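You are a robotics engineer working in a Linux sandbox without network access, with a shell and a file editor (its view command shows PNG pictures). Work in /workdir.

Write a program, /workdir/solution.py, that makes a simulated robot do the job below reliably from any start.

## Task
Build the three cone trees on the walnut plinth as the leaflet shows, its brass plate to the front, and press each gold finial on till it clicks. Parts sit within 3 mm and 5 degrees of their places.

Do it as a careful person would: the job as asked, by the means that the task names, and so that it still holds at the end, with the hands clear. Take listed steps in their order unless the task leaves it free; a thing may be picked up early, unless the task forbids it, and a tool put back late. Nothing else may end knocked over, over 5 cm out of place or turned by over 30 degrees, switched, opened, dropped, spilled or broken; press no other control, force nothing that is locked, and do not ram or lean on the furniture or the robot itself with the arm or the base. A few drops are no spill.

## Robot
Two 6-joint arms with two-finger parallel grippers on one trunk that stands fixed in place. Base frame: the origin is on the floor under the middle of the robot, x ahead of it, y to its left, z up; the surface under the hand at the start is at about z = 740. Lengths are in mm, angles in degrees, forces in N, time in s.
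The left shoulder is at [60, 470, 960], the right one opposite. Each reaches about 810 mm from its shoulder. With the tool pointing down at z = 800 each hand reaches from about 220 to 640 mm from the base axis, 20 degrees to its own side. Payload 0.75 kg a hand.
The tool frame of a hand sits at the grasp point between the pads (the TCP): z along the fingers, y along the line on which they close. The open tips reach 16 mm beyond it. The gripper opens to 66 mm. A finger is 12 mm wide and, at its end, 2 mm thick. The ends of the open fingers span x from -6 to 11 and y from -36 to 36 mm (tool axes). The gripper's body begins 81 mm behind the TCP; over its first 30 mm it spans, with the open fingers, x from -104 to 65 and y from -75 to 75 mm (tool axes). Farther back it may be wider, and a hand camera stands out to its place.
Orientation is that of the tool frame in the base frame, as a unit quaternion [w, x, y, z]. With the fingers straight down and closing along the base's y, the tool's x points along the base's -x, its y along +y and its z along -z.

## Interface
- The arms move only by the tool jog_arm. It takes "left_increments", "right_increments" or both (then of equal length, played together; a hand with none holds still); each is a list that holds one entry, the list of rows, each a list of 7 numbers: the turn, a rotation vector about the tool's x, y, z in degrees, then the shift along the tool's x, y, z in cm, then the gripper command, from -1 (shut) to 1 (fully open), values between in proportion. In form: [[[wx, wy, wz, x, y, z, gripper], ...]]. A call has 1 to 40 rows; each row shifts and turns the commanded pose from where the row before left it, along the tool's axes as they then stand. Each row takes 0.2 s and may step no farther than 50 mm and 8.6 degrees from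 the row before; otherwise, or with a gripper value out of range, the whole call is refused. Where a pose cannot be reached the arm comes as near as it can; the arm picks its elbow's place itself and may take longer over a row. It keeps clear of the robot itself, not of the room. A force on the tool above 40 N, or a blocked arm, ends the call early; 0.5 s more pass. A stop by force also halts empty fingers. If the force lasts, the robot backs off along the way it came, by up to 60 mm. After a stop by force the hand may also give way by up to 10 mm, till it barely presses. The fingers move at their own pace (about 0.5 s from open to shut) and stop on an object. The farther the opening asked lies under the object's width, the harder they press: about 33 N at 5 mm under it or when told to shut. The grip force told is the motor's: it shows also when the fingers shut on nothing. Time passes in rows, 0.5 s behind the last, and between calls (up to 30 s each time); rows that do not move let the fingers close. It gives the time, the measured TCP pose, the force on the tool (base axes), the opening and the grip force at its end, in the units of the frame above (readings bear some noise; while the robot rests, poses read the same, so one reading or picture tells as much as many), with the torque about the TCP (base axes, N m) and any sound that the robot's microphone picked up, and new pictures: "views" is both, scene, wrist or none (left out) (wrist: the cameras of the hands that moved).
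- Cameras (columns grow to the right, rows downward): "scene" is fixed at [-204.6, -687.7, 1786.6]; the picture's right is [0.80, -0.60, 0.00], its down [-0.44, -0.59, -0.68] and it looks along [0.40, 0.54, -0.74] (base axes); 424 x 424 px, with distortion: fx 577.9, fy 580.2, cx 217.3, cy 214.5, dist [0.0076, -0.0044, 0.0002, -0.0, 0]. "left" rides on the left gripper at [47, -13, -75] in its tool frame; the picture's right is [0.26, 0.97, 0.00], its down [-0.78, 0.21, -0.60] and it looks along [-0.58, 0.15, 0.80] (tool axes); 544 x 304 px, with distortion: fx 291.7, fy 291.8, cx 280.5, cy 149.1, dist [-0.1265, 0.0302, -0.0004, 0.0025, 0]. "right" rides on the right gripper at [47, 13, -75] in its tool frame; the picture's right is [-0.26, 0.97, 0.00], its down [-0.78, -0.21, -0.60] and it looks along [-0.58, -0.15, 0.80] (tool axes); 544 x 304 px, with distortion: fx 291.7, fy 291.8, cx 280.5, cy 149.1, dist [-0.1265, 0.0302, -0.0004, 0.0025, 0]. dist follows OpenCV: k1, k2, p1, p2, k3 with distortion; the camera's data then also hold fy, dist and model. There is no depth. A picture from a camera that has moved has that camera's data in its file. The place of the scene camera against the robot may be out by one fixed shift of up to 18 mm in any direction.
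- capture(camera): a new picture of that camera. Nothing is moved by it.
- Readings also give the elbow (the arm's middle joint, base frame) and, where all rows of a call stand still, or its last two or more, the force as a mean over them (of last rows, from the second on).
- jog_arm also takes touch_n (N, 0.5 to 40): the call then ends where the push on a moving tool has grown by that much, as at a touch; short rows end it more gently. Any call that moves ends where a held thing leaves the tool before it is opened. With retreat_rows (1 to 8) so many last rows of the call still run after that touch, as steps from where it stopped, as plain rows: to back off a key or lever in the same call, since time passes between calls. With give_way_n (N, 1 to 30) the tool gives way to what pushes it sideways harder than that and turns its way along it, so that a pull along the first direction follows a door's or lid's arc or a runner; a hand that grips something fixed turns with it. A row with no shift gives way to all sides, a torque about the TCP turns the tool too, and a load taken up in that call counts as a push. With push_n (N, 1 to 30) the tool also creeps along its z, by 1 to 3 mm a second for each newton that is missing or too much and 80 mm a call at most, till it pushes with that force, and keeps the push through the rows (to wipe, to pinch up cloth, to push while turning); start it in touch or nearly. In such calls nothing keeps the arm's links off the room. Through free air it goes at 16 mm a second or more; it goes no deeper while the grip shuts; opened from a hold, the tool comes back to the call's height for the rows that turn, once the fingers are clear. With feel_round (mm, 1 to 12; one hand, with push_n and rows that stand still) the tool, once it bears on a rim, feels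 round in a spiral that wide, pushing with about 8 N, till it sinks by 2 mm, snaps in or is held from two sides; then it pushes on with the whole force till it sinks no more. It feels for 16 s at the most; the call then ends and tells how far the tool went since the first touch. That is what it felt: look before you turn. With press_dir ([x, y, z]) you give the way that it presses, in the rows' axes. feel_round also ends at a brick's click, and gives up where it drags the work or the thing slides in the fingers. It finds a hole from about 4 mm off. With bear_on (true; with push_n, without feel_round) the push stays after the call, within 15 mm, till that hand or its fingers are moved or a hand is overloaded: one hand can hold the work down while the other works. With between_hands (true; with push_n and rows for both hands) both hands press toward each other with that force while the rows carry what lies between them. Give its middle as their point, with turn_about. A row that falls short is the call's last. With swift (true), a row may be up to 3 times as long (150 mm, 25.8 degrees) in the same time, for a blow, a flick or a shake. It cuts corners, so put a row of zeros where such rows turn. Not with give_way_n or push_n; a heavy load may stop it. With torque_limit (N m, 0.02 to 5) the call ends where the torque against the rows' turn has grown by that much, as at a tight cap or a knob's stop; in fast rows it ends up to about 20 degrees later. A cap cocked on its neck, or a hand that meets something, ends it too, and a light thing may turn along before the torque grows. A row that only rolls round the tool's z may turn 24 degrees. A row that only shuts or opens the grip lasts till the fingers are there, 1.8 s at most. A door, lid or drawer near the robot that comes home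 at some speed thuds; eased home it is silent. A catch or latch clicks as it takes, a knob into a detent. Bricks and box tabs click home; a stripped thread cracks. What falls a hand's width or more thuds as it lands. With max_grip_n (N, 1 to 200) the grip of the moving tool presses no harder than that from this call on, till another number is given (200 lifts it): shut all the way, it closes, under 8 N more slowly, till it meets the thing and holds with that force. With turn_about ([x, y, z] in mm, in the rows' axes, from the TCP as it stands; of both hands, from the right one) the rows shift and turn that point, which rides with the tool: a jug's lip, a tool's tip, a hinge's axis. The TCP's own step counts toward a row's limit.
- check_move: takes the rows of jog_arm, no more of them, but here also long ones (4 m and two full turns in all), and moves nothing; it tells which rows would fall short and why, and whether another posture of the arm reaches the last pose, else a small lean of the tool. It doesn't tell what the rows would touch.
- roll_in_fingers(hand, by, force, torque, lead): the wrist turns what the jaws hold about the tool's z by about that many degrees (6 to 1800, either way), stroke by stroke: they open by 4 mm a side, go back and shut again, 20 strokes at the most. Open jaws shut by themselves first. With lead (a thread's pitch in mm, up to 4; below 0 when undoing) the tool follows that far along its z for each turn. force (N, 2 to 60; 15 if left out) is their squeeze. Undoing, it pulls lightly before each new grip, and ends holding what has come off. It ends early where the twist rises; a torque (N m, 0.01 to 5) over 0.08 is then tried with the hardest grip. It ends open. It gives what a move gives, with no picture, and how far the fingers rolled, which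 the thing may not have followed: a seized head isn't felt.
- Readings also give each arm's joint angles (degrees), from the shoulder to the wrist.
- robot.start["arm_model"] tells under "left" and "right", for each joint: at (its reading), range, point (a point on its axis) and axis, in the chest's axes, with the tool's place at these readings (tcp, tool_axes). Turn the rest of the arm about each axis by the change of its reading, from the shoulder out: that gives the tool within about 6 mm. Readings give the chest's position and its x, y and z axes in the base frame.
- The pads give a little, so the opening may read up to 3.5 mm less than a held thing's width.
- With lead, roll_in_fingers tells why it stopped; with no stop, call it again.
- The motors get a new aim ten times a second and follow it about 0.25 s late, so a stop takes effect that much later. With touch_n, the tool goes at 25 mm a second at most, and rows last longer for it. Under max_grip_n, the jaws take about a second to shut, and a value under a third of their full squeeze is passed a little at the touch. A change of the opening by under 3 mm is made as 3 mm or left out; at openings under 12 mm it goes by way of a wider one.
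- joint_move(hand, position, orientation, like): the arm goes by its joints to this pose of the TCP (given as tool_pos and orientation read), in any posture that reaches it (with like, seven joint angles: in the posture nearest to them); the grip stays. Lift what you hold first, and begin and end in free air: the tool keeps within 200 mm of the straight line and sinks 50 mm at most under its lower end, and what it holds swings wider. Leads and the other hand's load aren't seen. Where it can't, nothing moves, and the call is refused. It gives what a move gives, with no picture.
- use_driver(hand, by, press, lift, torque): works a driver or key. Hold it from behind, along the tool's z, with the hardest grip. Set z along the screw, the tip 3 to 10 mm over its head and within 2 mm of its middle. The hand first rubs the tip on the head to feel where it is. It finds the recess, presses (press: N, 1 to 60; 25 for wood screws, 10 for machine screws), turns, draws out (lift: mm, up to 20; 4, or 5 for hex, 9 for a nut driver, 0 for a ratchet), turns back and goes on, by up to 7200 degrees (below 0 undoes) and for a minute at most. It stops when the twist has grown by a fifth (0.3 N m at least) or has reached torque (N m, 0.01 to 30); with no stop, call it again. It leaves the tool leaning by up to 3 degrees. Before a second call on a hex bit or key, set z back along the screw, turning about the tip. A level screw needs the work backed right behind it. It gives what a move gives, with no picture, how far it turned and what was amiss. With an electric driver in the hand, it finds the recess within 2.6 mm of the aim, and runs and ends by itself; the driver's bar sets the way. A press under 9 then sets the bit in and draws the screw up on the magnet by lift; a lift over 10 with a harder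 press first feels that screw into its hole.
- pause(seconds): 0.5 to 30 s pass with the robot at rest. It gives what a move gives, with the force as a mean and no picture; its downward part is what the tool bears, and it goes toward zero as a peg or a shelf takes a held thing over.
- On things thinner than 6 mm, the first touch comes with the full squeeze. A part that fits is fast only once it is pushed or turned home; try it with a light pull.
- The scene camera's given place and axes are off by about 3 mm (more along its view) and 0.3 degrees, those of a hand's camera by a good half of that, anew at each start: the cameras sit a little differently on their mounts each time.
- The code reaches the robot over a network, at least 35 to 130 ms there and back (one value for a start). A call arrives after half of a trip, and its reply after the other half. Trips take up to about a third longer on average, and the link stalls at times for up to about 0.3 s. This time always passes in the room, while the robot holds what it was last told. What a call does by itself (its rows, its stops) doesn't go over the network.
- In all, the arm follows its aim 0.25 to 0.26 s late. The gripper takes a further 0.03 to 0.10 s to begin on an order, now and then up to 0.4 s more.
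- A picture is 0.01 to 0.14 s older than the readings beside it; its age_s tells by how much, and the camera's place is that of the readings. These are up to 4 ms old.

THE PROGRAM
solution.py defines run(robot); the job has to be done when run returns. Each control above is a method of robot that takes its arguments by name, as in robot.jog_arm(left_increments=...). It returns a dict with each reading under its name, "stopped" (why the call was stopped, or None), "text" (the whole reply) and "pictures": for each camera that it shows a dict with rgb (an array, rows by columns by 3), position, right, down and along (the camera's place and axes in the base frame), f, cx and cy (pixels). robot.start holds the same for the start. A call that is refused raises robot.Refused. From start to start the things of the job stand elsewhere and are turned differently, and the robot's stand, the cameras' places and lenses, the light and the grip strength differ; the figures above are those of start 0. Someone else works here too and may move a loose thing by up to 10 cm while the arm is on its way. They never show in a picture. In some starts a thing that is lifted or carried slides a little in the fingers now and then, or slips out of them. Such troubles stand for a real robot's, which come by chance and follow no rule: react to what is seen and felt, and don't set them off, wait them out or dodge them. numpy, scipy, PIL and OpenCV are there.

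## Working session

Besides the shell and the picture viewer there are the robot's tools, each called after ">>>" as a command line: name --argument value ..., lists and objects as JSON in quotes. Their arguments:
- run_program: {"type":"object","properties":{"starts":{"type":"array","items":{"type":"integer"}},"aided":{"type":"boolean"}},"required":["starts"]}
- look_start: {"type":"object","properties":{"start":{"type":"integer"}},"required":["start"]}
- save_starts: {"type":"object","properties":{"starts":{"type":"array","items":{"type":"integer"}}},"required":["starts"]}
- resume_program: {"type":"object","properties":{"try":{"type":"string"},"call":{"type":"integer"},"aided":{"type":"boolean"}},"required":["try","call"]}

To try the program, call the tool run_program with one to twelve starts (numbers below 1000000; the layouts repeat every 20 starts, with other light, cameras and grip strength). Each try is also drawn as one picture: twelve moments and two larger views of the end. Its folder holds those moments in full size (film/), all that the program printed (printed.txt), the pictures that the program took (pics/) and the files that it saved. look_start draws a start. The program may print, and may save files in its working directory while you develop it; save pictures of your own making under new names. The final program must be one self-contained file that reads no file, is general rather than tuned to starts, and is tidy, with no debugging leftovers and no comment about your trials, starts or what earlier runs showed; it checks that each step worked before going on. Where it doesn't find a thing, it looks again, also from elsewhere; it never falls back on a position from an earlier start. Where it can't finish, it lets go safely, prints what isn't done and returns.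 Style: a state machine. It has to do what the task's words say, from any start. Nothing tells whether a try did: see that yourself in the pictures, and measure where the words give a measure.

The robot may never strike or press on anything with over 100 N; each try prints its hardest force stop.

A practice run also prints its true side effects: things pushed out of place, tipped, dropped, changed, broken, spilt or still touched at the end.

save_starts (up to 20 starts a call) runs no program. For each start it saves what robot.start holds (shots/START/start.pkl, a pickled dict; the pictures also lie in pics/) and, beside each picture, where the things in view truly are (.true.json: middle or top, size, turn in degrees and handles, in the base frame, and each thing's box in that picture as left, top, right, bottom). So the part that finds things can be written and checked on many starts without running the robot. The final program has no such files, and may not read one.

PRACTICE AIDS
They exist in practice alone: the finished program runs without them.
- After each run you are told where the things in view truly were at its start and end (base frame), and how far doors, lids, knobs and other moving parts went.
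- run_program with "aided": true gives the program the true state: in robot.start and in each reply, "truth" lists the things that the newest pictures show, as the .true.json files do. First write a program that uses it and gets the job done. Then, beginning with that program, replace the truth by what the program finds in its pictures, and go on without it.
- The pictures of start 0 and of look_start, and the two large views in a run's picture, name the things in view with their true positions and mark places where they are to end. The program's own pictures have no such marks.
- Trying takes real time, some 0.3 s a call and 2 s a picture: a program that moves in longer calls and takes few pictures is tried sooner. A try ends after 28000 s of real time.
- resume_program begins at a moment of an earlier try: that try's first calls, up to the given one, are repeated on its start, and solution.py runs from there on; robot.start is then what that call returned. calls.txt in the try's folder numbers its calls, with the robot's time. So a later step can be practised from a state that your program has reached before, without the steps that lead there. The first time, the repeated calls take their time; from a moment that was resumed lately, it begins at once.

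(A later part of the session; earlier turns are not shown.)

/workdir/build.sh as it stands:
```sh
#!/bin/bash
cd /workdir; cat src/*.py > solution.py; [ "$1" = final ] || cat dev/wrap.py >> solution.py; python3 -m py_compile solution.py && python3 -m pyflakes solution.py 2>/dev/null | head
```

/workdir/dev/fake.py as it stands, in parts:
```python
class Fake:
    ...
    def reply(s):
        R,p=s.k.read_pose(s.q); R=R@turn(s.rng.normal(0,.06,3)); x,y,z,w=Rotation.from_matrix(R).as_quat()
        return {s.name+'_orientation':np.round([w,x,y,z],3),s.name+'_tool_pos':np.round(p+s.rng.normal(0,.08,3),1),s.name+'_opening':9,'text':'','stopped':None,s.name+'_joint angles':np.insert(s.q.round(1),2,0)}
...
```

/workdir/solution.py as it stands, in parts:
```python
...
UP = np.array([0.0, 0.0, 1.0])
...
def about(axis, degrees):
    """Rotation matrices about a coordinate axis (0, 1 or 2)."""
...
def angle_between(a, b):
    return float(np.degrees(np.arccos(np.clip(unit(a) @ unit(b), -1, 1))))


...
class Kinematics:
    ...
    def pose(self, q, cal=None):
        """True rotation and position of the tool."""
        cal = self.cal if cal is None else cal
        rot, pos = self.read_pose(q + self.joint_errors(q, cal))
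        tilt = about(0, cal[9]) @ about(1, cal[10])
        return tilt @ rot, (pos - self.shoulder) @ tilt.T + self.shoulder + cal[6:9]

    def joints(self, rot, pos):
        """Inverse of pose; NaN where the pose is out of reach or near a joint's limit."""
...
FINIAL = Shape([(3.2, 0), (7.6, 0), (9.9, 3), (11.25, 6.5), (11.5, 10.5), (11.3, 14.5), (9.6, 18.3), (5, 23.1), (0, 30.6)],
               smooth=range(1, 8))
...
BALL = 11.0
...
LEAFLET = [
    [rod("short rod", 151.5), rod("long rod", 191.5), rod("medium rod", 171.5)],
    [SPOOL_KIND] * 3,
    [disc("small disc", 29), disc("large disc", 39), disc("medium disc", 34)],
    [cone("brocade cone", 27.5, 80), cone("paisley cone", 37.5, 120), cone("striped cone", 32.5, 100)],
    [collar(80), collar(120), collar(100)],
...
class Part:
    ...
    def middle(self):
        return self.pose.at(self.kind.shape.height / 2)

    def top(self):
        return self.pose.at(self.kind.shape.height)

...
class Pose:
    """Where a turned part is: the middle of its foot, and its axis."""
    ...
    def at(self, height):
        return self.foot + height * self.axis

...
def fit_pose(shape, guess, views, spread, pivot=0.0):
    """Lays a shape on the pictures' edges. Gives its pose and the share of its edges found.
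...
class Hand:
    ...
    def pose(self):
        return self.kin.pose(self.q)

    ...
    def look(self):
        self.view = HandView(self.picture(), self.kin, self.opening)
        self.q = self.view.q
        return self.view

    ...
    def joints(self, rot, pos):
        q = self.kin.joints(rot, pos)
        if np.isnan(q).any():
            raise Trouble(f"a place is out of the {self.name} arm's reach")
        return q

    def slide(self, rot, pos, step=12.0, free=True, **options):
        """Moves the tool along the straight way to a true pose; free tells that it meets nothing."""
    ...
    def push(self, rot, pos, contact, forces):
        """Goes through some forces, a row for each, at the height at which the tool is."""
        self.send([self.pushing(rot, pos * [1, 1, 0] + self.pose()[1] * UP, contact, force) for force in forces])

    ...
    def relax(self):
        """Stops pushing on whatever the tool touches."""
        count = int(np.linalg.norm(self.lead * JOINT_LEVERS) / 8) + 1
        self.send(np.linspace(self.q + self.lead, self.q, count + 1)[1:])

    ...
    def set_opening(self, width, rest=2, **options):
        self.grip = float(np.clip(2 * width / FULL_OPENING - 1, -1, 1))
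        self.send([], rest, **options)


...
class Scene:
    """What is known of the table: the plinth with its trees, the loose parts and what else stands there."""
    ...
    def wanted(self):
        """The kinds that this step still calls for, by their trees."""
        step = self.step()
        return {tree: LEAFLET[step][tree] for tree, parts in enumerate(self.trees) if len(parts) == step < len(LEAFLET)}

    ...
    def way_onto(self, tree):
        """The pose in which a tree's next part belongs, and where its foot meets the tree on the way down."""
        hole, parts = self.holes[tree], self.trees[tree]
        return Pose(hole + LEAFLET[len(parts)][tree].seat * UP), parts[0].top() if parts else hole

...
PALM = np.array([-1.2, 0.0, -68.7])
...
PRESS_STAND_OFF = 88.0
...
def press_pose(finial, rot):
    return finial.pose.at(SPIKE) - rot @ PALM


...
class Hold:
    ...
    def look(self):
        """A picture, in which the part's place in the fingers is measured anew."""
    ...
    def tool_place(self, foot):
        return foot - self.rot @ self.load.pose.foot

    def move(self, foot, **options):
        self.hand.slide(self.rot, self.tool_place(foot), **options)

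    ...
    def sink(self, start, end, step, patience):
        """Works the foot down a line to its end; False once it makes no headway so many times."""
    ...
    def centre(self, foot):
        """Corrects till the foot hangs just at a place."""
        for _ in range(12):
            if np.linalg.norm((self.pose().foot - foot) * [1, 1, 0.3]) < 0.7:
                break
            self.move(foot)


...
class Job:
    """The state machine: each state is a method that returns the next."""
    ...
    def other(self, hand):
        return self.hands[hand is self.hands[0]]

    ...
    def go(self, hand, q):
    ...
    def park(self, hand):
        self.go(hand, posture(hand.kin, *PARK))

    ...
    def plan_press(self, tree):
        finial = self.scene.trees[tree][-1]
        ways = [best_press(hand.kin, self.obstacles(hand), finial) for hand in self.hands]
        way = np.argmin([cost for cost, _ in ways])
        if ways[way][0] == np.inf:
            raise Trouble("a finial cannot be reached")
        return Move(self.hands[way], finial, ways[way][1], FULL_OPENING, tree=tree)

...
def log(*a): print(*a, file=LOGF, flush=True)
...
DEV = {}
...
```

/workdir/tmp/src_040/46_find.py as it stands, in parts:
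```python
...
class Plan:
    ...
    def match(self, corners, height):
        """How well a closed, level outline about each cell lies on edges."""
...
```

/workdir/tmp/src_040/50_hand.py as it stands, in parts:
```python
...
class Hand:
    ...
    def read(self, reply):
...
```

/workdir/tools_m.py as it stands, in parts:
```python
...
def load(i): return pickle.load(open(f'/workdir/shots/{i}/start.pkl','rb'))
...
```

```bash
cd /workdir && cat > dev/bare.py <<'E'
STEPS = [LEAFLET[0], LEAFLET[5]]
def _wanted(s):
    step = s.step(); return {t: STEPS[step][t] for t, p in enumerate(s.trees) if len(p) == step < 2}
def _way(s, tree):
    hole, parts = s.holes[tree], s.trees[tree]
    return Pose(hole + STEPS[min(len(parts), 1)][tree].seat * UP), parts[0].top() if parts else hole
Scene.wanted, Scene.way_onto = _wanted, _way
_choose = Job.choose
def choose(j): return _choose(j) if j.scene.wanted() else j.finish
Job.choose = choose
Job.report = lambda j: None
E
cat > dev/expU.py <<'E'
def ramp(hold, seat, top, tag):
    hand = hold.hand; place, contact = hold.tool_place(seat), hold.load.pose.at(hold.kind.grip)
    log('RAMP', tag, 'lean %.0f' % angle_between(-hold.rot[:, 2], UP), 'q', hand.q, 'at', hold.pose().foot - seat, hand.opening)
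    for f in np.arange(2, top + 1, 2.0):
        if hand.clicked or hold.pose().foot[2] < seat[2] - 4 - 3 * (tag == 'wedge'): break
        t0 = time.perf_counter(); hand.push(hold.rot, place, contact, [f - 1, f])
        log('  STEP', f, hold.pose().foot - seat, np.array(hand.reply[hand.name + '_force']), hand.opening, hand.reply[hand.name + '_grasp_force'], hand.heard, 'wall %.2f' % (time.perf_counter() - t0))
    print(tag[0], 'L%.0f' % angle_between(-hold.rot[:, 2], UP), f - 2, hand.clicked, end='; ')
    hand.relax()
def seen(hand, seat):
    hand.look(); log('  SEE', [(t['name'].split()[-1], t['centre'], t['tilt']) for t in DEV['rec'].truth if np.linalg.norm((t['centre'] - seat)[:2]) < 25])
_mate = Job.mate
def mate(j):
    nxt = _mate(j); hold = j.hold; hand = hold.hand
    if hold.kind.role != 'finial': return nxt
    seat = j.scene.way_onto(j.move.tree)[0].foot
    hold.sink(hold.pose().foot * [1, 1, 0] + (seat[2] + 5) * UP, seat + 2 * UP, 2.5, 2)
    DEV['nf'] = DEV.get('nf', 0) + 1
    if DEV['nf'] < 3: ramp(hold, seat, 24, 'plain'); seen(hand, seat)
    if not hand.clicked:
        hand.set_opening(34, rest=3)
        axis = UP @ hold.rot
        hold.load.pose = Pose(np.array([3.5, 0, 21.0]) - 12 * axis, axis)
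        hold.move(seat + 4 * UP); hold.centre(seat + 1.5 * UP); seen(hand, seat)
        hand.set_opening(16, rest=4)
        ramp(hold, seat, 28, 'wedge'); seen(hand, seat)
    return nxt
Job.mate = mate
E
./build.sh && cat dev/bare.py dev/expU.py >> solution.py && python3 -m py_compile solution.py; df -h /workdir | tail -1
```

```text
/dev/vda        252G  8.1G   74G  10% /
```

>>> run_program --starts '[44,100,101,103,104,106,111,114]' --aided true

```text
start 44: the program ran to its end; ended at 411 s after 290 calls; force stops 1, the hardest at 40 N; side effects: none; picture: runs/044_start44/film.png
truly, at the start (base frame, mm): medium rod middle [540.0, -30.0, 832.0], turned -90.0 degrees; wooden spool middle [298.0, 120.0, 763.0], turned -2.0 degrees; medium disc middle [290.0, 285.0, 756.0], turned -90.0 degrees; striped tree cone middle [405.0, -215.0, 796.0], turned -90.0 degrees; daisy collar middle [513.0, 451.0, 756.0], turned 31.0 degrees; long rod middle [540.0, 110.0, 842.0], turned -90.0 degrees; wooden spool middle [280.0, 70.0, 763.0], turned -90.0 degrees; large disc middle [567.0, 291.0, 756.0], turned 47.0 degrees; paisley tree cone middle [543.0, -242.0, 806.0], turned 84.0 degrees; daisy collar middle [422.0, 427.0, 756.0], turned 89.0 degrees; short rod middle [540.0, 40.0, 822.0], turned -90.0 degrees; wooden spool middle [301.0, -122.0, 763.0], turned -45.0 degrees; small disc middle [406.0, 326.0, 756.0], turned -5.0 degrees; brocade tree cone middle [290.0, -215.0, 786.0], turned 50.0 degrees; daisy collar middle [305.0, 410.0, 756.0], turned -90.0 degrees; gold finial middle [495.0, -330.0, 761.0], turned -90.0 degrees
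truly, at the end (base frame, mm): medium rod middle [406.0, 146.0, 838.0], turned -149.0 degrees; wooden spool middle [297.0, 121.0, 763.0], turned -2.0 degrees; medium disc middle [290.0, 286.0, 756.0], turned -90.0 degrees; striped tree cone middle [403.0, -215.0, 796.0], turned -90.0 degrees; long rod middle [404.0, 40.0, 848.0], turned -114.0 degrees; wooden spool middle [279.0, 71.0, 763.0], turned -90.0 degrees; large disc middle [567.0, 291.0, 756.0], turned 47.0 degrees; paisley tree cone middle [541.0, -242.0, 806.0], turned 84.0 degrees; daisy collar middle [422.0, 427.0, 756.0], turned 89.0 degrees; short rod middle [404.0, -65.0, 828.0], turned -57.0 degrees; wooden spool middle [299.0, -122.0, 763.0], turned -45.0 degrees; small disc middle [406.0, 326.0, 756.0], turned -5.0 degrees; brocade tree cone middle [288.0, -215.0, 786.0], turned 50.0 degrees; daisy collar middle [305.0, 411.0, 756.0], turned -90.0 degrees; gold finial middle [403.0, -65.0, 908.0], turned -119.0 degrees
p L25 4.0 True; p L10 14.0 False; trouble: the right arm stopped early: stopped in row 2 (right hand): the force on the tool passed its limit at 40 N (the readings are from after the stop); the commanded pose is now the measured one
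w L54 4.0 False; built [2, 2, 2] calls 290 cpu 21 MB 248

start 100: the program ran to its end; ended at 360 s after 257 calls; force stops 0; side effects: none; picture: runs/044_start100/film.png
truly, at the start (base frame, mm): medium rod middle [490.0, -80.0, 832.0], turned -90.0 degrees; medium disc middle [240.0, 235.0, 756.0], turned -90.0 degrees; striped tree cone middle [347.0, -242.0, 796.0], turned -167.0 degrees; daisy collar middle [484.0, 386.0, 756.0], turned -136.0 degrees; long rod middle [490.0, 60.0, 842.0], turned -90.0 degrees; wooden spool middle [538.0, 3.0, 763.0], turned 129.0 degrees; large disc middle [481.0, 213.0, 756.0], turned -5.0 degrees; paisley tree cone middle [474.0, -256.0, 806.0], turned -156.0 degrees; daisy collar middle [271.0, 354.0, 756.0], turned -15.0 degrees; short rod middle [490.0, -10.0, 822.0], turned -90.0 degrees; wooden spool middle [246.0, -101.0, 763.0], turned 162.0 degrees; small disc middle [392.0, 371.0, 756.0], turned 144.0 degrees; brocade tree cone middle [240.0, -265.0, 786.0], turned 50.0 degrees; daisy collar middle [288.0, 438.0, 756.0], turned -47.0 degrees; gold finial middle [436.0, -368.0, 757.0], turned 123.0 degrees; gold finial middle [355.0, -380.0, 761.0], turned -90.0 degrees
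truly, at the end (base frame, mm): medium rod middle [355.0, 96.0, 838.0], turned -67.0 degrees; wooden spool middle [259.0, 13.0, 763.0], turned -101.0 degrees; medium disc middle [240.0, 235.0, 756.0], turned -90.0 degrees; striped tree cone middle [347.0, -242.0, 796.0], turned -167.0 degrees; daisy collar middle [484.0, 386.0, 756.0], turned -136.0 degrees; long rod middle [358.0, -7.0, 848.0], turned -121.0 degrees; wooden spool middle [538.0, 3.0, 763.0], turned 129.0 degrees; paisley tree cone middle [474.0, -256.0, 806.0], turned -156.0 degrees; daisy collar middle [271.0, 354.0, 756.0], turned -15.0 degrees; short rod middle [356.0, -114.0, 828.0], turned -132.0 degrees; wooden spool middle [246.0, -101.0, 763.0], turned 162.0 degrees; small disc middle [392.0, 371.0, 756.0], turned 144.0 degrees; brocade tree cone middle [240.0, -265.0, 786.0], turned 50.0 degrees; daisy collar middle [288.0, 438.0, 756.0], turned -47.0 degrees; gold finial middle [355.0, 96.0, 928.0], turned 83.0 degrees; gold finial middle [356.0, -114.0, 908.0], turned 6.0 degrees
p L10 4.0 True; p L55 6.0 True; w L35 4.0 False; built [2, 2, 2] calls 257 cpu 21 MB 249

start 101: the program ran to its end; ended at 750 s after 495 calls; force stops 0; side effects: none; picture: runs/044_start101/film.png
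truly, at the start (base frame, mm): medium rod middle [540.0, -180.0, 832.0], turned -90.0 degrees; wooden spool middle [300.0, 63.0, 763.0], turned 36.0 degrees; medium disc middle [290.0, 135.0, 756.0], turned -90.0 degrees; striped tree cone middle [396.0, -339.0, 796.0], turned 51.0 degrees; daisy collar middle [522.0, 321.0, 756.0], turned -114.0 degrees; long rod middle [540.0, -40.0, 842.0], turned -90.0 degrees; wooden spool middle [497.0, -162.0, 763.0], turned 142.0 degrees; large disc middle [547.0, 199.0, 756.0], turned 17.0 degrees; paisley tree cone middle [525.0, -365.0, 806.0], turned -20.0 degrees; daisy collar middle [351.0, 335.0, 756.0], turned 63.0 degrees; short rod middle [540.0, -110.0, 822.0], turned -90.0 degrees; small disc middle [410.0, 175.0, 756.0], turned 44.0 degrees; brocade tree cone middle [290.0, -365.0, 786.0], turned 50.0 degrees; daisy collar middle [540.0, 107.0, 756.0], turned -8.0 degrees; gold finial middle [483.0, -479.0, 757.0], turned 51.0 degrees; gold finial middle [406.0, -464.0, 757.0], turned -63.0 degrees
truly, at the end (base frame, mm): medium rod middle [404.0, -6.0, 838.0], turned -67.0 degrees; wooden spool middle [300.0, 63.0, 763.0], turned 36.0 degrees; medium disc middle [290.0, 135.0, 756.0], turned -90.0 degrees; striped tree cone middle [396.0, -339.0, 796.0], turned 51.0 degrees; daisy collar middle [522.0, 321.0, 756.0], turned -114.0 degrees; long rod middle [404.0, -110.0, 848.0], turned -96.0 degrees; wooden spool middle [497.0, -162.0, 763.0], turned 142.0 degrees; large disc middle [547.0, 199.0, 756.0], turned 17.0 degrees; paisley tree cone middle [525.0, -365.0, 806.0], turned -20.0 degrees; daisy collar middle [351.0, 335.0, 756.0], turned 63.0 degrees; short rod middle [406.0, -215.0, 828.0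], turned -168.0 degrees; wooden spool middle [314.0, -187.0, 763.0], turned 26.0 degrees; brocade tree cone middle [290.0, -365.0, 786.0], turned 50.0 degrees; daisy collar middle [540.0, 107.0, 756.0], turned -8.0 degrees; gold finial middle [513.0, -35.0, 761.0], turned -35.0 degrees; gold finial middle [406.0, -7.0, 929.0], turned 91.0 degrees
p L10 10.0 True; p L54 4.0 False; w L54 6.0 False; trouble: the finial is not on its tree
w L55 2.0 False; trouble: no finial can be reached
trouble: a finial was not found
trouble: no finial can be reached
built [2, 1, 2] calls 495 cpu 66 MB 250

start 103: the program ran to its end; ended at 421 s after 324 calls; force stops 0; side effects: none; picture: runs/044_start103/film.png
truly, at the start (base frame, mm): medium rod middle [590.0, -80.0, 832.0], turned -90.0 degrees; wooden spool middle [598.0, 172.0, 763.0], turned 2.0 degrees; medium disc middle [340.0, 235.0, 756.0], turned -90.0 degrees; striped tree cone middle [455.0, -265.0, 796.0], turned -90.0 degrees; daisy collar middle [555.0, 360.0, 756.0], turned -90.0 degrees; long rod middle [590.0, 60.0, 842.0], turned -90.0 degrees; wooden spool middle [373.0, 168.0, 763.0], turned 89.0 degrees; large disc middle [606.0, 250.0, 756.0], turned 75.0 degrees; paisley tree cone middle [578.0, -285.0, 806.0], turned 120.0 degrees; daisy collar middle [466.0, 390.0, 756.0], turned -45.0 degrees; short rod middle [590.0, -10.0, 822.0], turned -90.0 degrees; wooden spool middle [504.0, 193.0, 763.0], turned 157.0 degrees; small disc middle [473.0, 267.0, 756.0], turned -73.0 degrees; brocade tree cone middle [364.0, -281.0, 786.0], turned -2.0 degrees; daisy collar middle [369.0, 333.0, 756.0], turned -2.0 degrees; gold finial middle [545.0, -380.0, 761.0], turned -90.0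 degrees
truly, at the end (base frame, mm): medium rod middle [451.0, 100.0, 838.0], turned -78.0 degrees; wooden spool middle [598.0, 172.0, 763.0], turned 2.0 degrees; medium disc middle [340.0, 235.0, 756.0], turned -90.0 degrees; striped tree cone middle [455.0, -265.0, 796.0], turned -90.0 degrees; daisy collar middle [555.0, 360.0, 756.0], turned -90.0 degrees; long rod middle [451.0, -5.0, 848.0], turned -83.0 degrees; wooden spool middle [373.0, 168.0, 763.0], turned 89.0 degrees; large disc middle [606.0, 250.0, 756.0], turned 75.0 degrees; paisley tree cone middle [578.0, -285.0, 806.0], turned 120.0 degrees; daisy collar middle [466.0, 390.0, 756.0], turned -45.0 degrees; short rod middle [452.0, -110.0, 828.0], turned -178.0 degrees; wooden spool middle [504.0, 193.0, 763.0], turned 157.0 degrees; small disc middle [473.0, 267.0, 756.0], turned -73.0 degrees; brocade tree cone middle [364.0, -281.0, 786.0], turned -2.0 degrees; daisy collar middle [369.0, 333.0, 756.0], turned -2.0 degrees; gold finial middle [451.0, -5.0, 948.0], turned -21.0 degrees
trouble: the long rod did not go all the way down
p L25 12.0 True; p L44 12.0 True; w L11 2.0 True; built [2, 2, 2] calls 324 cpu 19 MB 251

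start 104: the program ran to its end; ended at 383 s after 279 calls; force stops 0; side effects: none; picture: runs/044_start104/film.png
truly, at the start (base frame, mm): medium rod middle [540.0, -30.0, 832.0], turned -90.0 degrees; wooden spool middle [298.0, 120.0, 763.0], turned -2.0 degrees; medium disc middle [290.0, 285.0, 756.0], turned -90.0 degrees; striped tree cone middle [405.0, -215.0, 796.0], turned -90.0 degrees; daisy collar middle [513.0, 451.0, 756.0], turned 31.0 degrees; long rod middle [540.0, 110.0, 842.0], turned -90.0 degrees; wooden spool middle [280.0, 70.0, 763.0], turned -90.0 degrees; large disc middle [567.0, 291.0, 756.0], turned 47.0 degrees; paisley tree cone middle [543.0, -242.0, 806.0], turned 84.0 degrees; daisy collar middle [422.0, 427.0, 756.0], turned 89.0 degrees; short rod middle [540.0, 40.0, 822.0], turned -90.0 degrees; wooden spool middle [301.0, -122.0, 763.0], turned -45.0 degrees; small disc middle [406.0, 326.0, 756.0], turned -5.0 degrees; brocade tree cone middle [290.0, -215.0, 786.0], turned 50.0 degrees; daisy collar middle [305.0, 410.0, 756.0], turned -90.0 degrees; gold finial middle [495.0, -330.0, 761.0], turned -90.0 degrees
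truly, at the end (base frame, mm): medium rod middle [406.0, 145.0, 838.0], turned -152.0 degrees; wooden spool middle [298.0, 120.0, 763.0], turned -2.0 degrees; medium disc middle [290.0, 285.0, 756.0], turned -90.0 degrees; striped tree cone middle [405.0, -215.0, 796.0], turned -90.0 degrees; long rod middle [405.0, 40.0, 848.0], turned -105.0 degrees; wooden spool middle [280.0, 70.0, 763.0], turned -90.0 degrees; large disc middle [567.0, 291.0, 756.0], turned 47.0 degrees; paisley tree cone middle [543.0, -242.0, 806.0], turned 84.0 degrees; daisy collar middle [422.0, 427.0, 756.0], turned 89.0 degrees; short rod middle [404.0, -65.0, 828.0], turned -45.0 degrees; wooden spool middle [301.0, -122.0, 763.0], turned -45.0 degrees; small disc middle [406.0, 326.0, 756.0], turned -5.0 degrees; brocade tree cone middle [290.0, -215.0, 786.0], turned 50.0 degrees; daisy collar middle [305.0, 410.0, 756.0], turned -90.0 degrees; gold finial middle [405.0, 40.0, 948.0], turned -95.0 degrees; gold finial middle [404.0, -65.0, 908.0], turned -108.0 degrees
p L25 4.0 True; p L10 12.0 False; w L10 18.0 True; w L54 4.0 False; built [2, 2, 2] calls 279 cpu 20 MB 249

start 106: the program ran to its end; ended at 423 s after 331 calls; force stops 1, the hardest at 40 N; side effects: none; picture: runs/044_start106/film.png
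truly, at the start (base frame, mm): medium rod middle [540.0, -80.0, 832.0], turned -90.0 degrees; wooden spool middle [280.0, 90.0, 763.0], turned -90.0 degrees; medium disc middle [290.0, 235.0, 756.0], turned -90.0 degrees; striped tree cone middle [405.0, -265.0, 796.0], turned -90.0 degrees; daisy collar middle [473.0, 381.0, 756.0], turned 92.0 degrees; long rod middle [540.0, 60.0, 842.0], turned -90.0 degrees; wooden spool middle [523.0, -137.0, 763.0], turned -9.0 degrees; large disc middle [555.0, 226.0, 756.0], turned -167.0 degrees; paisley tree cone middle [525.0, -265.0, 806.0], turned -20.0 degrees; daisy collar middle [393.0, 419.0, 756.0], turned 45.0 degrees; short rod middle [540.0, -10.0, 822.0], turned -90.0 degrees; wooden spool middle [505.0, -56.0, 763.0], turned 89.0 degrees; small disc middle [443.0, 215.0, 756.0], turned -99.0 degrees; brocade tree cone middle [290.0, -265.0, 786.0], turned 50.0 degrees; daisy collar middle [305.0, 360.0, 756.0], turned -90.0 degrees; gold finial middle [495.0, -380.0, 761.0], turned -90.0 degrees
truly, at the end (base frame, mm): medium disc middle [290.0, 235.0, 756.0], turned -90.0 degrees; striped tree cone middle [404.0, -265.0, 796.0], turned -90.0 degrees; daisy collar middle [473.0, 381.0, 756.0], turned 92.0 degrees; long rod middle [402.0, -10.0, 848.0], turned -101.0 degrees; wooden spool middle [522.0, -137.0, 763.0], turned -9.0 degrees; large disc middle [555.0, 226.0, 756.0], turned -167.0 degrees; paisley tree cone middle [524.0, -265.0, 806.0], turned -20.0 degrees; daisy collar middle [393.0, 419.0, 756.0], turned 45.0 degrees; short rod middle [402.0, -116.0, 828.0], turned -82.0 degrees; wooden spool middle [504.0, -56.0, 763.0], turned 89.0 degrees; brocade tree cone middle [289.0, -265.0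, 786.0], turned 50.0 degrees; daisy collar middle [305.0, 360.0, 756.0], turned -90.0 degrees; gold finial middle [402.0, -11.0, 949.0], turned -136.0 degrees; gold finial middle [405.0, 98.0, 929.0], turned 147.0 degrees; gold finial middle [402.0, -116.0, 908.0], turned -126.0 degrees
p L18 14.0 False; w L18 4.0 False; p L10 14.0 False; trouble: the right arm stopped early: stopped in row 2 (right hand): the force on the tool passed its limit at 40 N (the readings are from after the stop); the commanded pose is now the measured one
w L55 4.0 False; built [2, 2, 2] calls 331 cpu 21 MB 248

start 111: the program ran to its end; ended at 352 s after 264 calls; force stops 0; side effects: none; picture: runs/044_start111/film.png
truly, at the start (base frame, mm): medium rod middle [490.0, 20.0, 832.0], turned -90.0 degrees; wooden spool middle [451.0, 185.0, 763.0], turned -167.0 degrees; medium disc middle [240.0, 335.0, 756.0], turned -90.0 degrees; striped tree cone middle [355.0, -165.0, 796.0], turned -90.0 degrees; daisy collar middle [455.0, 435.0, 756.0], turned -165.0 degrees; long rod middle [490.0, 160.0, 842.0], turned -90.0 degrees; wooden spool middle [443.0, -14.0, 763.0], turned -94.0 degrees; large disc middle [470.0, 335.0, 756.0], turned -90.0 degrees; paisley tree cone middle [457.0, -152.0, 806.0], turned -63.0 degrees; daisy collar middle [471.0, 545.0, 755.0], turned -111.0 degrees; short rod middle [490.0, 90.0, 822.0], turned -90.0 degrees; wooden spool middle [264.0, 27.0, 763.0], turned 0.0 degrees; small disc middle [352.0, 379.0, 756.0], turned -145.0 degrees; brocade tree cone middle [240.0, -165.0, 786.0], turned 50.0 degrees; daisy collar middle [254.0, 494.0, 756.0], turned 99.0 degrees; gold finial middle [444.0, -266.0, 757.0], turned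 -157.0 degrees
truly, at the end (base frame, mm): medium rod middle [357.0, 195.0, 838.0], turned -6.0 degrees; wooden spool middle [451.0, 185.0, 763.0], turned -167.0 degrees; medium disc middle [240.0, 335.0, 756.0], turned -90.0 degrees; striped tree cone middle [355.0, -165.0, 796.0], turned -90.0 degrees; daisy collar middle [455.0, 435.0, 756.0], turned -165.0 degrees; long rod middle [356.0, 89.0, 848.0], turned -85.0 degrees; wooden spool middle [443.0, -14.0, 763.0], turned -94.0 degrees; large disc middle [470.0, 335.0, 756.0], turned -90.0 degrees; paisley tree cone middle [457.0, -152.0, 806.0], turned -63.0 degrees; daisy collar middle [471.0, 545.0, 755.0], turned -111.0 degrees; short rod middle [356.0, -16.0, 828.0], turned -115.0 degrees; wooden spool middle [264.0, 27.0, 763.0], turned 0.0 degrees; small disc middle [352.0, 379.0, 756.0], turned -145.0 degrees; brocade tree cone middle [240.0, -165.0, 786.0], turned 50.0 degrees; daisy collar middle [254.0, 494.0, 756.0], turned 99.0 degrees; gold finial middle [360.0, 198.0, 929.0], turned 110.0 degrees
p L10 16.0 True; p L35 12.0 True; w L70 2.0 False; built [2, 2, 2] calls 264 cpu 21 MB 267

start 114: the program ran to its end; ended at 510 s after 345 calls; force stops 0; side effects: none; picture: runs/044_start114/film.png
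truly, at the start (base frame, mm): medium rod middle [490.0, -80.0, 832.0], turned -90.0 degrees; wooden spool middle [230.0, 90.0, 763.0], turned -90.0 degrees; medium disc middle [240.0, 235.0, 756.0], turned -90.0 degrees; striped tree cone middle [355.0, -265.0, 796.0], turned -90.0 degrees; daisy collar middle [499.0, 374.0, 756.0], turned 83.0 degrees; long rod middle [490.0, 60.0, 842.0], turned -90.0 degrees; wooden spool middle [440.0, -43.0, 763.0], turned 93.0 degrees; large disc middle [521.0, 257.0, 756.0], turned -129.0 degrees; paisley tree cone middle [463.0, -256.0, 806.0], turned 1.0 degrees; daisy collar middle [362.0, 423.0, 756.0], turned 155.0 degrees; short rod middle [490.0, -10.0, 822.0], turned -90.0 degrees; wooden spool middle [260.0, 161.0, 763.0], turned -28.0 degrees; small disc middle [359.0, 219.0, 756.0], turned 95.0 degrees; brocade tree cone middle [240.0, -265.0, 786.0], turned 50.0 degrees; daisy collar middle [267.0, 401.0, 756.0], turned 120.0 degrees; gold finial middle [445.0, -380.0, 761.0], turned -90.0 degrees
truly, at the end (base frame, mm): medium rod middle [355.0, 97.0, 838.0], turned -145.0 degrees; wooden spool middle [230.0, 90.0, 763.0], turned -90.0 degrees; medium disc middle [240.0, 235.0, 756.0], turned -90.0 degrees; striped tree cone middle [355.0, -265.0, 796.0], turned -90.0 degrees; daisy collar middle [499.0, 374.0, 756.0], turned 83.0 degrees; long rod middle [356.0, -7.0, 848.0], turned -57.0 degrees; wooden spool middle [431.0, -127.0, 763.0], turned 100.0 degrees; large disc middle [521.0, 257.0, 756.0], turned -129.0 degrees; paisley tree cone middle [463.0, -256.0, 806.0], turned 1.0 degrees; daisy collar middle [362.0, 423.0, 756.0], turned 155.0 degrees; short rod middle [354.0, -115.0, 828.0],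 turned -83.0 degrees; wooden spool middle [260.0, 161.0, 763.0], turned -28.0 degrees; small disc middle [359.0, 219.0, 756.0], turned 95.0 degrees; brocade tree cone middle [240.0, -265.0, 786.0], turned 50.0 degrees; daisy collar middle [267.0, 401.0, 756.0], turned 120.0 degrees; gold finial middle [360.0, -4.0, 949.0], turned 22.0 degrees
p L18 14.0 False; trouble: the right arm stopped early: stopped in row 2 (right hand): the held thing left the tool; the commanded pose is now the measured one
p L11 12.0 True; w L35 4.0 False; built [2, 2, 2] calls 345 cpu 34 MB 259
```

```bash
cd /workdir; cat > dev/ramps.py <<'E'
import re,glob,sys
for f in sorted(glob.glob(f'/workdir/runs/{sys.argv[1]}*/log.txt')):
    print(f.split('/')[-2],end='')
    for l in open(f):
        n=lambda s:[float(x) for x in s.split()]
        m=re.match(r'RAMP (\w+) lean (\d+) q \[(.*?)\] at \[(.*?)\] (\S+)',l)
        if m: print('\n ',m[1][0]+m[2],'q3=%.0f'%n(m[3])[2],'z%.1f o%s |'%(n(m[4])[2],m[5]),end=' ')
        m=re.match(r'  STEP (\S+) \[(.*?)\] \[(.*?)\] (\S+) (\S+) (.*)wall (\S+)',l)
        if m: e=n(m[2]); print('%.0f:%.1f(%.0f,%.0f)%.0fN%s%s'%(float(m[1]),e[2],e[0],e[1],n(m[3])[2],'o'+m[4] if len(sys.argv)>2 else '','*' if 'snap' in m[6] else m[6]),end=' ')
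        if '!!' in l and 'stopped' in l: print('X'+'*'*('snap' in l),end=' ')
        m=re.match(r"  SEE .*",l)
        if m: print('{'+' '.join(a[0]+t for a,t in re.findall(r"\('(\w+)', \[.*?\], (\d+)\)",l))+'}',end=' ')
    print()
E
python3 dev/ramps.py 044 o
```

```text
044_start100
  p10 q3=93 z1.5 o21.1 | 2:-0.8(1,1)8No21.1  4:-1.7(0,1)15No21.1* {r0 f0} 
  p55 q3=60 z2.0 o21.1 | 2:1.5(0,2)9No21.1  4:1.2(-3,2)13No21.1  6:-0.3(-6,2)16No21.1* {r3 f0} {r0 f0} 
  w35 q3=94 z2.2 o16.6 | 2:-2.2(-2,-0)1No13.7  4:-10.3(-3,-3)4No16.6  {r2 f2} 
044_start101
  p10 q3=100 z1.1 o21.8 | 2:0.6(2,0)8No21.8  4:-0.1(2,0)13No21.8  6:-0.7(1,-1)13No21.8  8:-2.1(0,-1)14No21.3  10:-2.8(-0,-1)16No21.3* {r0} 
  p54 q3=57 z0.5 o21.8 | 2:-0.1(0,-1)9No21.8  4:-4.0(-4,0)12No21.6  {r0 f0} {r0 f0} 
  w54 q3=56 z0.3 o21.0 | 2:-0.2(0,-1)10No21.0  4:-3.7(-2,0)13No21.0  6:-10.3(-7,1)15No21.3  {r2 f2} {r0 f0} 
  w55 q3=56 z2.2 o16.2 | 2:-7.0(-4,-0)2No16.2  {r2 f2} 
044_start103
  p25 q3=60 z1.5 o21.2 | 2:0.4(-1,0)5No21.2  4:0.2(-1,0)10No21.2  6:-0.2(-1,-1)11No21.2  8:-0.3(-1,-2)13No21.2  10:-0.3(-1,-2)17No21.2  12:-1.3(-1,-3)16No21.2* {r1 f1} 
  p44 q3=56 z1.2 o22.0 | 2:0.8(0,1)8No22.0  4:0.5(-0,0)10No22.0  6:0.4(-1,-2)12No22.0  8:0.3(-0,-2)16No22.0  10:0.0(-1,-3)16No22.0  12:-1.4(-1,-4)20No22.0* {r2} {r0} 
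  w11 q3=72 z6.7 o16.7 | 2:0.3(-2,-3)-1No16.4* {r3} 
044_start104
  p25 q3=56 z1.0 o21.8 | 2:0.8(0,-0)6No21.8  4:-0.1(0,0)12No21.8* {r0 f0} 
  p10 q3=71 z0.6 o21.8 | 2:0.3(-0,1)6No21.8  4:0.3(-0,1)10No21.8  6:-0.1(0,1)16No22.0  8:-3.3(-1,-2)13No21.4  10:-3.8(-0,-2)18No21.2  12:-6.4(-1,-3)16No21.4  {r1} {r0} 
  w10 q3=71 z1.2 o18.4 | 2:0.9(1,-0)8No18.2  4:0.8(1,-0)9No18.2  6:0.7(2,-1)10No18.2  8:-0.4(1,-2)12No18.6  10:-0.5(2,-3)17No18.8  12:-1.4(2,-3)18No19.2  14:-2.5(1,-4)16No19.8  16:-3.7(1,-5)22No20.2  18:-4.9(1,-6)24No20.4* {r2} {r0} 
  w54 q3=56 z3.9 o16.4 | 2:-2.1(-1,-1)3No16.4  4:-15.8(-3,-3)2No16.4  {r0} 
044_start106
  p18 q3=62 z1.7 o21.3 | 2:1.5(-0,-0)5No21.3  4:1.0(-0,-0)7No21.3  6:0.9(-0,-0)13No21.3  8:0.8(-0,-2)12No21.3  10:0.8(-0,-2)17No21.3  12:-2.5(-2,-4)17No21.3  14:-17.5(-3,-6)10No17.8  {r2 f2} {r0 f0} 
  w18 q3=60 z4.5 o15.7 | 2:-0.3(-0,-1)2No15.7  4:-8.0(-1,-1)4No15.7  {r4 f10} 
  p10 q3=84 z1.0 o21.3 | 2:0.7(-3,-0)6No21.3  4:0.6(-2,-1)7No21.3  6:0.6(-2,-2)10No21.3  8:0.5(-2,-2)14No21.3  10:0.6(-2,-2)15No21.3  12:0.1(-2,-2)15No21.3  14:-6.4(-3,-5)13No21.6  {r2} {r0} 
  w10 q3=83 z0.3 o19.2 | 2:0.2(-1,-0)7No19.2  4:0.1(-1,-0)9No19.2  6:0.0(-1,-1)11No19.2  8:-0.1(-2,-1)13No19.2  10:-0.2(-1,-1)19No19.2  12:-0.7(-0,-2)17No19.2  14:-1.3(-1,-4)17No19.4  X* {r0} 
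  w55 q3=76 z1.4 o16.2 | 2:-3.5(-0,-2)2No16.2  4:-9.7(1,-4)9No16.2  {r2} 
044_start111
  p10 q3=70 z1.2 o21.3 | 2:0.8(-0,-1)4No21.3  4:0.7(-1,-1)5No21.3  6:0.5(-1,-2)8No21.3  8:0.5(-1,-1)13No21.1  10:0.6(-2,-1)13No21.1  12:0.5(-2,-2)15No21.1  14:0.0(-2,-2)19No21.1  16:-1.1(-3,-2)21No21.1* {r1} 
  p35 q3=65 z1.1 o21.3 | 2:-0.7(-1,-1)3No21.3  4:-0.8(-1,-0)10No21.3  6:-1.0(-1,-0)12No21.3  8:-1.5(-2,-2)13No21.1  10:-1.5(-2,-2)18No21.1  12:-2.4(-3,-3)20No21.1* {r1} {r0 f0} 
  w70 q3=48 z1.5 o16.1 | 2:-7.1(-2,-1)2No16.1  {r2 f2} 
044_start114
  p18 q3=73 z0.6 o21.8 | 2:0.5(2,-0)7No21.8  4:0.6(1,-1)11No21.8  6:0.5(1,-1)10No21.8  8:0.3(0,-2)13No21.8  10:0.3(0,-2)17No21.8  12:-2.4(-1,-4)9No21.4  14:-5.8(-2,-5)20No21.1  {r2 f2} {r1 f1} 
  w18 q3=73 z3.0 o18.3 | 2:2.7(0,0)7No18.3  4:2.6(0,0)10No18.3  6:0.5(-0,-0)15No19.1  8:0.3(-0,-0)16No18.7  10:-0.6(-1,-1)17No19.1  X 
  p11 q3=94 z0.8 o21.4 | 2:0.3(0,1)7No21.4  4:-0.2(-0,-0)10No21.4  6:-0.5(0,0)16No21.1  8:-1.2(-0,-1)17No21.1  10:-1.2(-0,-1)18No21.1  12:-2.5(-1,-2)16No21.1* {r1 f1} {r0} 
  w35 q3=67 z0.6 o16.0 | 2:-3.3(-2,-1)3No16.0  4:-11.6(-3,-4)4No16.0  {r2} 
044_start44
  p25 q3=56 z2.0 o21.6 | 2:1.5(1,0)11No21.6  4:0.5(0,-0)10No21.6* {r0 f0} 
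  p10 q3=72 z1.2 o21.8 | 2:1.1(0,1)6No21.8  4:1.1(0,0)8No21.8  6:0.7(0,-1)10No21.8  8:0.5(-0,-1)13No21.8  10:0.5(0,-2)15No21.6  12:-2.0(-0,-3)18No21.3  14:-4.6(-1,-4)16No21.1  {r2} {r0} 
  w10 q3=71 z2.6 o18.2 | 2:2.6(0,-1)4No18.2  4:2.5(-0,-1)6No18.2  6:2.1(-0,-2)9No18.2  8:2.0(0,-2)14No18.2  10:1.8(-0,-2)15No18.2  12:1.9(-0,-3)17No18.2  14:1.2(0,-4)18No18.2  X* {r0} 
  w54 q3=56 z0.3 o16.1 | 2:-4.7(-1,-1)4No16.1  4:-16.4(-2,-2)3No16.1  {r2} 
```

```bash
cd /workdir
cat > /tmp/a.py <<'E'
import re,glob
for d in sorted(glob.glob('runs/043_*')):
    L=open(d+'/log.txt').read().split('BEAR')[1]; last={}; out=[]; post=False
    for i,seg in enumerate(L.split('PULSE')):
        now={m[0]:(int(m[5]),int(m[1]),int(m[2])) for m in re.findall(r'(\w+)\((\S+),(\S+),(\S+) t(\d+) y(\S+?)\)',seg)}
        j={k:(now[k][0]-last[k][0]+180)%360-180 for k in now if k in last}; j={k:v for k,v in j.items() if abs(v)>=3}
        if j: out.append((i,'post' if post else 'snap' if 'snap' in seg else 'pre',j))
        post|='snap' in seg; last.update(now)
    print(d[-3:],i,out)
E
python3 /tmp/a.py; ls runs/032_start106 runs/033_start106 runs/035_start106 | grep -v state | head -30; cat dev/expP.py; grep -c . runs/03[235]*/log.txt; grep "!!" runs/03[235]*/log.txt runs/04[12]*/log.txt | cut -c1-200
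```

```text
100 1 [(1, 'snap', {'spo': 21, 'dis': -10, 'rod': 43, 'col': 71})]
101 42 [(26, 'post', {'rod': 3})]
102 44 []
103 41 [(3, 'post', {'con': -3, 'col': -3}), (8, 'post', {'con': -3}), (10, 'post', {'con': -4, 'col': -4}), (38, 'post', {'con': -4, 'col': -4}), (39, 'post', {'con': -3, 'col': -4}), (40, 'post', {'con': -3})]
104 40 [(17, 'post', {'fin': 4}), (18, 'post', {'fin': -4}), (27, 'post', {'fin': 3}), (29, 'post', {'fin': -4}), (30, 'post', {'fin': 5}), (31, 'post', {'fin': -5}), (32, 'post', {'fin': 5})]
105 113 [(2, 'pre', {'fin': -3})]
106 23 [(23, 'pre', {'dis': 3, 'rod': 15, 'con': -40, 'col': -9})]
107 40 []
108 60 [(8, 'pre', {'fin': -10})]
109 40 [(1, 'snap', {'fin': 3})]
208 40 [(1, 'snap', {'fin': 5}), (12, 'post', {'con': -3, 'col': -3}), (21, 'post', {'con': 3, 'col': 3}), (22, 'post', {'con': 3}), (27, 'post', {'con': -4, 'col': -3}), (29, 'post', {'col': -3}), (34, 'post', {'con': 3, 'col': 4})]
214 79 [(2, 'pre', {'fin': 12})]
runs/032_start106:
calls.txt
film.png
fits.pkl
log.txt
printed.txt
solution.py
tape0000.pkl

runs/033_start106:
calls.txt
film.png
fits.pkl
log.txt
printed.txt
solution.py
tape0000.pkl

runs/035_start106:
calls.txt
film.png
fits.pkl
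log.txt
printed.txt
solution.py
tape0000.pkl
PALM[0] = 4.0
def aim(hand, rot, pos, contact, force):
    q = hand.joints(rot, pos)
    rots, places = hand.kin.pose(q + 0.01 * np.vstack([np.zeros(6), np.eye(6)]))
    heights = (places + rots @ contact)[:, 2] / 1000
    return q + np.sign(hand.joints(rot, pos - UP) - q) * hand.friction(q) + force * (heights[0] - heights[1:]) / np.radians(0.01) / STIFFNESS
def real_run(robot):
    job = Job(robot)
    job.__dict__.update(thaw(zlib.decompress(base64.b64decode(RESUME[1])))); robot.n = RESUME[0]
    for h in job.hands: h.read(robot.start) if h.name + '_opening' in robot.start else None; h.look()
    job.choose()
    move = job.move; hand, finial, rot = move.hand, move.part, move.rot; eye = job.other(hand)
    job.park(eye)
    job.go(hand, hand.joints(rot, press_pose(finial, rot) - PRESS_STAND_OFF * rot[:, 2])); hand.set_opening(66)
    finial.pose, support = fit_pose(FINIAL, finial.pose, [hand.look()], (2.5, 2.5, 1, 1, 1, 0), BALL)
    place = press_pose(finial, rot); contact = PALM
    for above, x in ((10, 3), (6, 3), (3, 3), (0, 2), (0, -1)): hand.slide(rot, place + above * UP + x * rot[:, 0])
    pos = place - rot[:, 0]
    def wiggle(force):
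        p = pos * [1, 1, 0] + hand.pose()[1] * UP
        hand.send([aim(hand, rot, p, contact, f) for f in (force - 2, force - 2, force - 2, force - 2, force, force, force, force) * 5])
    for force in np.arange(2, 30, 2):
        hand.push(rot, pos * [1, 1, 0] + hand.pose()[1] * UP, contact, force)
        for k in range(3):
            if force >= 6 and not hand.clicked: wiggle(force)
        if hand.clicked: break
    for force in (10, 14, 18):
        hand.push(rot, pos * [1, 1, 0] + hand.pose()[1] * UP, contact, force); wiggle(force)
runs/032_start106/log.txt:17
runs/033_start106/log.txt:264
runs/035_start106/log.txt:14
runs/033_start106/log.txt:      !! 840 None ['heard: snap']
runs/035_start106/log.txt:      !! 848 None ['heard: snap']
runs/041_start214/log.txt:      !! 3 None ['heard: snap']
runs/042_start214/log.txt:      !! 8 None ['heard: snap']
```

```bash
cd /workdir && cat > dev/expV.py <<'E'
def show(K):
    r = DEV['rec'].capture(camera='scene'); Y = DEV['job'].scene.holes[K]
    T = sorted((t for t in r['truth'] if np.hypot(*(t['centre'] - Y)[:2]) < 40), key=lambda t: t['centre'][2])
    log('   T', ' '.join('%s(%.0f,%.0f,%.0f t%d y%.0f)' % (t['name'].split()[-1][:3], *t['centre'], t['tilt'], t['yaw']) for t in T))
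_choose2 = Job.choose
def choose(j):
    for tree, parts in enumerate(j.scene.trees):
        if parts and parts[-1].kind.role == 'finial' and not j.presses[tree]:
            j.presses[tree] = 9; j.move = j.plan_press(tree); return j.press
    return _choose2(j)
Job.choose = choose
def press(j):
    scene, move, hand, finial, rot0 = j.scene, j.move, j.move.hand, j.move.part, j.move.rot
    rng = np.random.default_rng(int(abs(hand.q[0]) * 1e4))
    j.park(j.other(hand)); j.go(hand, hand.joints(rot0, press_pose(finial, rot0) - PRESS_STAND_OFF * rot0[:, 2])); hand.set_opening(66)
    finial.pose, support = fit_pose(FINIAL, finial.pose, [hand.look()], (2.5, 2.5, 1, 1, 1, 0), BALL)
    for above in (18, 13): hand.slide(rot0, press_pose(finial, rot0) + above * UP)
    shift = (scene.holes[move.tree] - finial.middle()) * [1, 1, 0]; post = 0; out = ''
    log('BEAR', move.tree, hand.name, 'lean %.0f' % angle_between(-rot0[:, 2], UP))
    try:
        for n, force in enumerate([7] * 8 + [9] * 6 + [11] * 6 + [14] * 3 + [17, 17, 22, 26] + [17] * 3):
            force = 17 if hand.clicked else force
            az, off = rng.uniform(-12, 12), rng.uniform(-1, 1, 2) * [2, 3]
            rot = about(2, az) @ rot0; pos = press_pose(finial, rot) + shift + rot[:, :2] @ off * [1, 1, 0]
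            log('PULSE', n, force, hand.clicked, az, off)
            hand.slide(rot, pos + 7 * UP); hand.slide(rot, pos + 3 * UP)
            hand.push(rot, pos, PALM, [1, 2]); was = hand.clicked
            hand.push(rot, pos, PALM, force * np.array([0.35, 0.7, 1, 1, 0.4, 0]))
            if hand.heard: out += ' %d@%d %s' % (n, force, hand.heard[7:])
            if 'thud' in hand.heard or (hand.pose()[1] - pos)[2] < -8: out += ' LOST'; show(move.tree); break
            hand.slide(rot, pos + 8 * UP, step=4.0, free=False)
            post += was
            if post > 2: break
    except Trouble as t:
        out += ' %d@%d STOP %s %s' % (n, force, str(t).split(' at ')[-1][:6], hand.heard[7:]); show(move.tree)
    print(move.tree, out, end=' | ')
    hand.relax(); hand.slide(rot, hand.pose()[1] + 14 * UP, step=4.0); hand.slide(rot0, press_pose(finial, rot0) - PRESS_STAND_OFF * rot0[:, 2], rest=1)
    hand.clicked = False
    return j.choose
Job.press = press
E
./build.sh && cat dev/bare.py dev/expV.py >> solution.py && python3 -m py_compile solution.py
```

```text
(no output)
```

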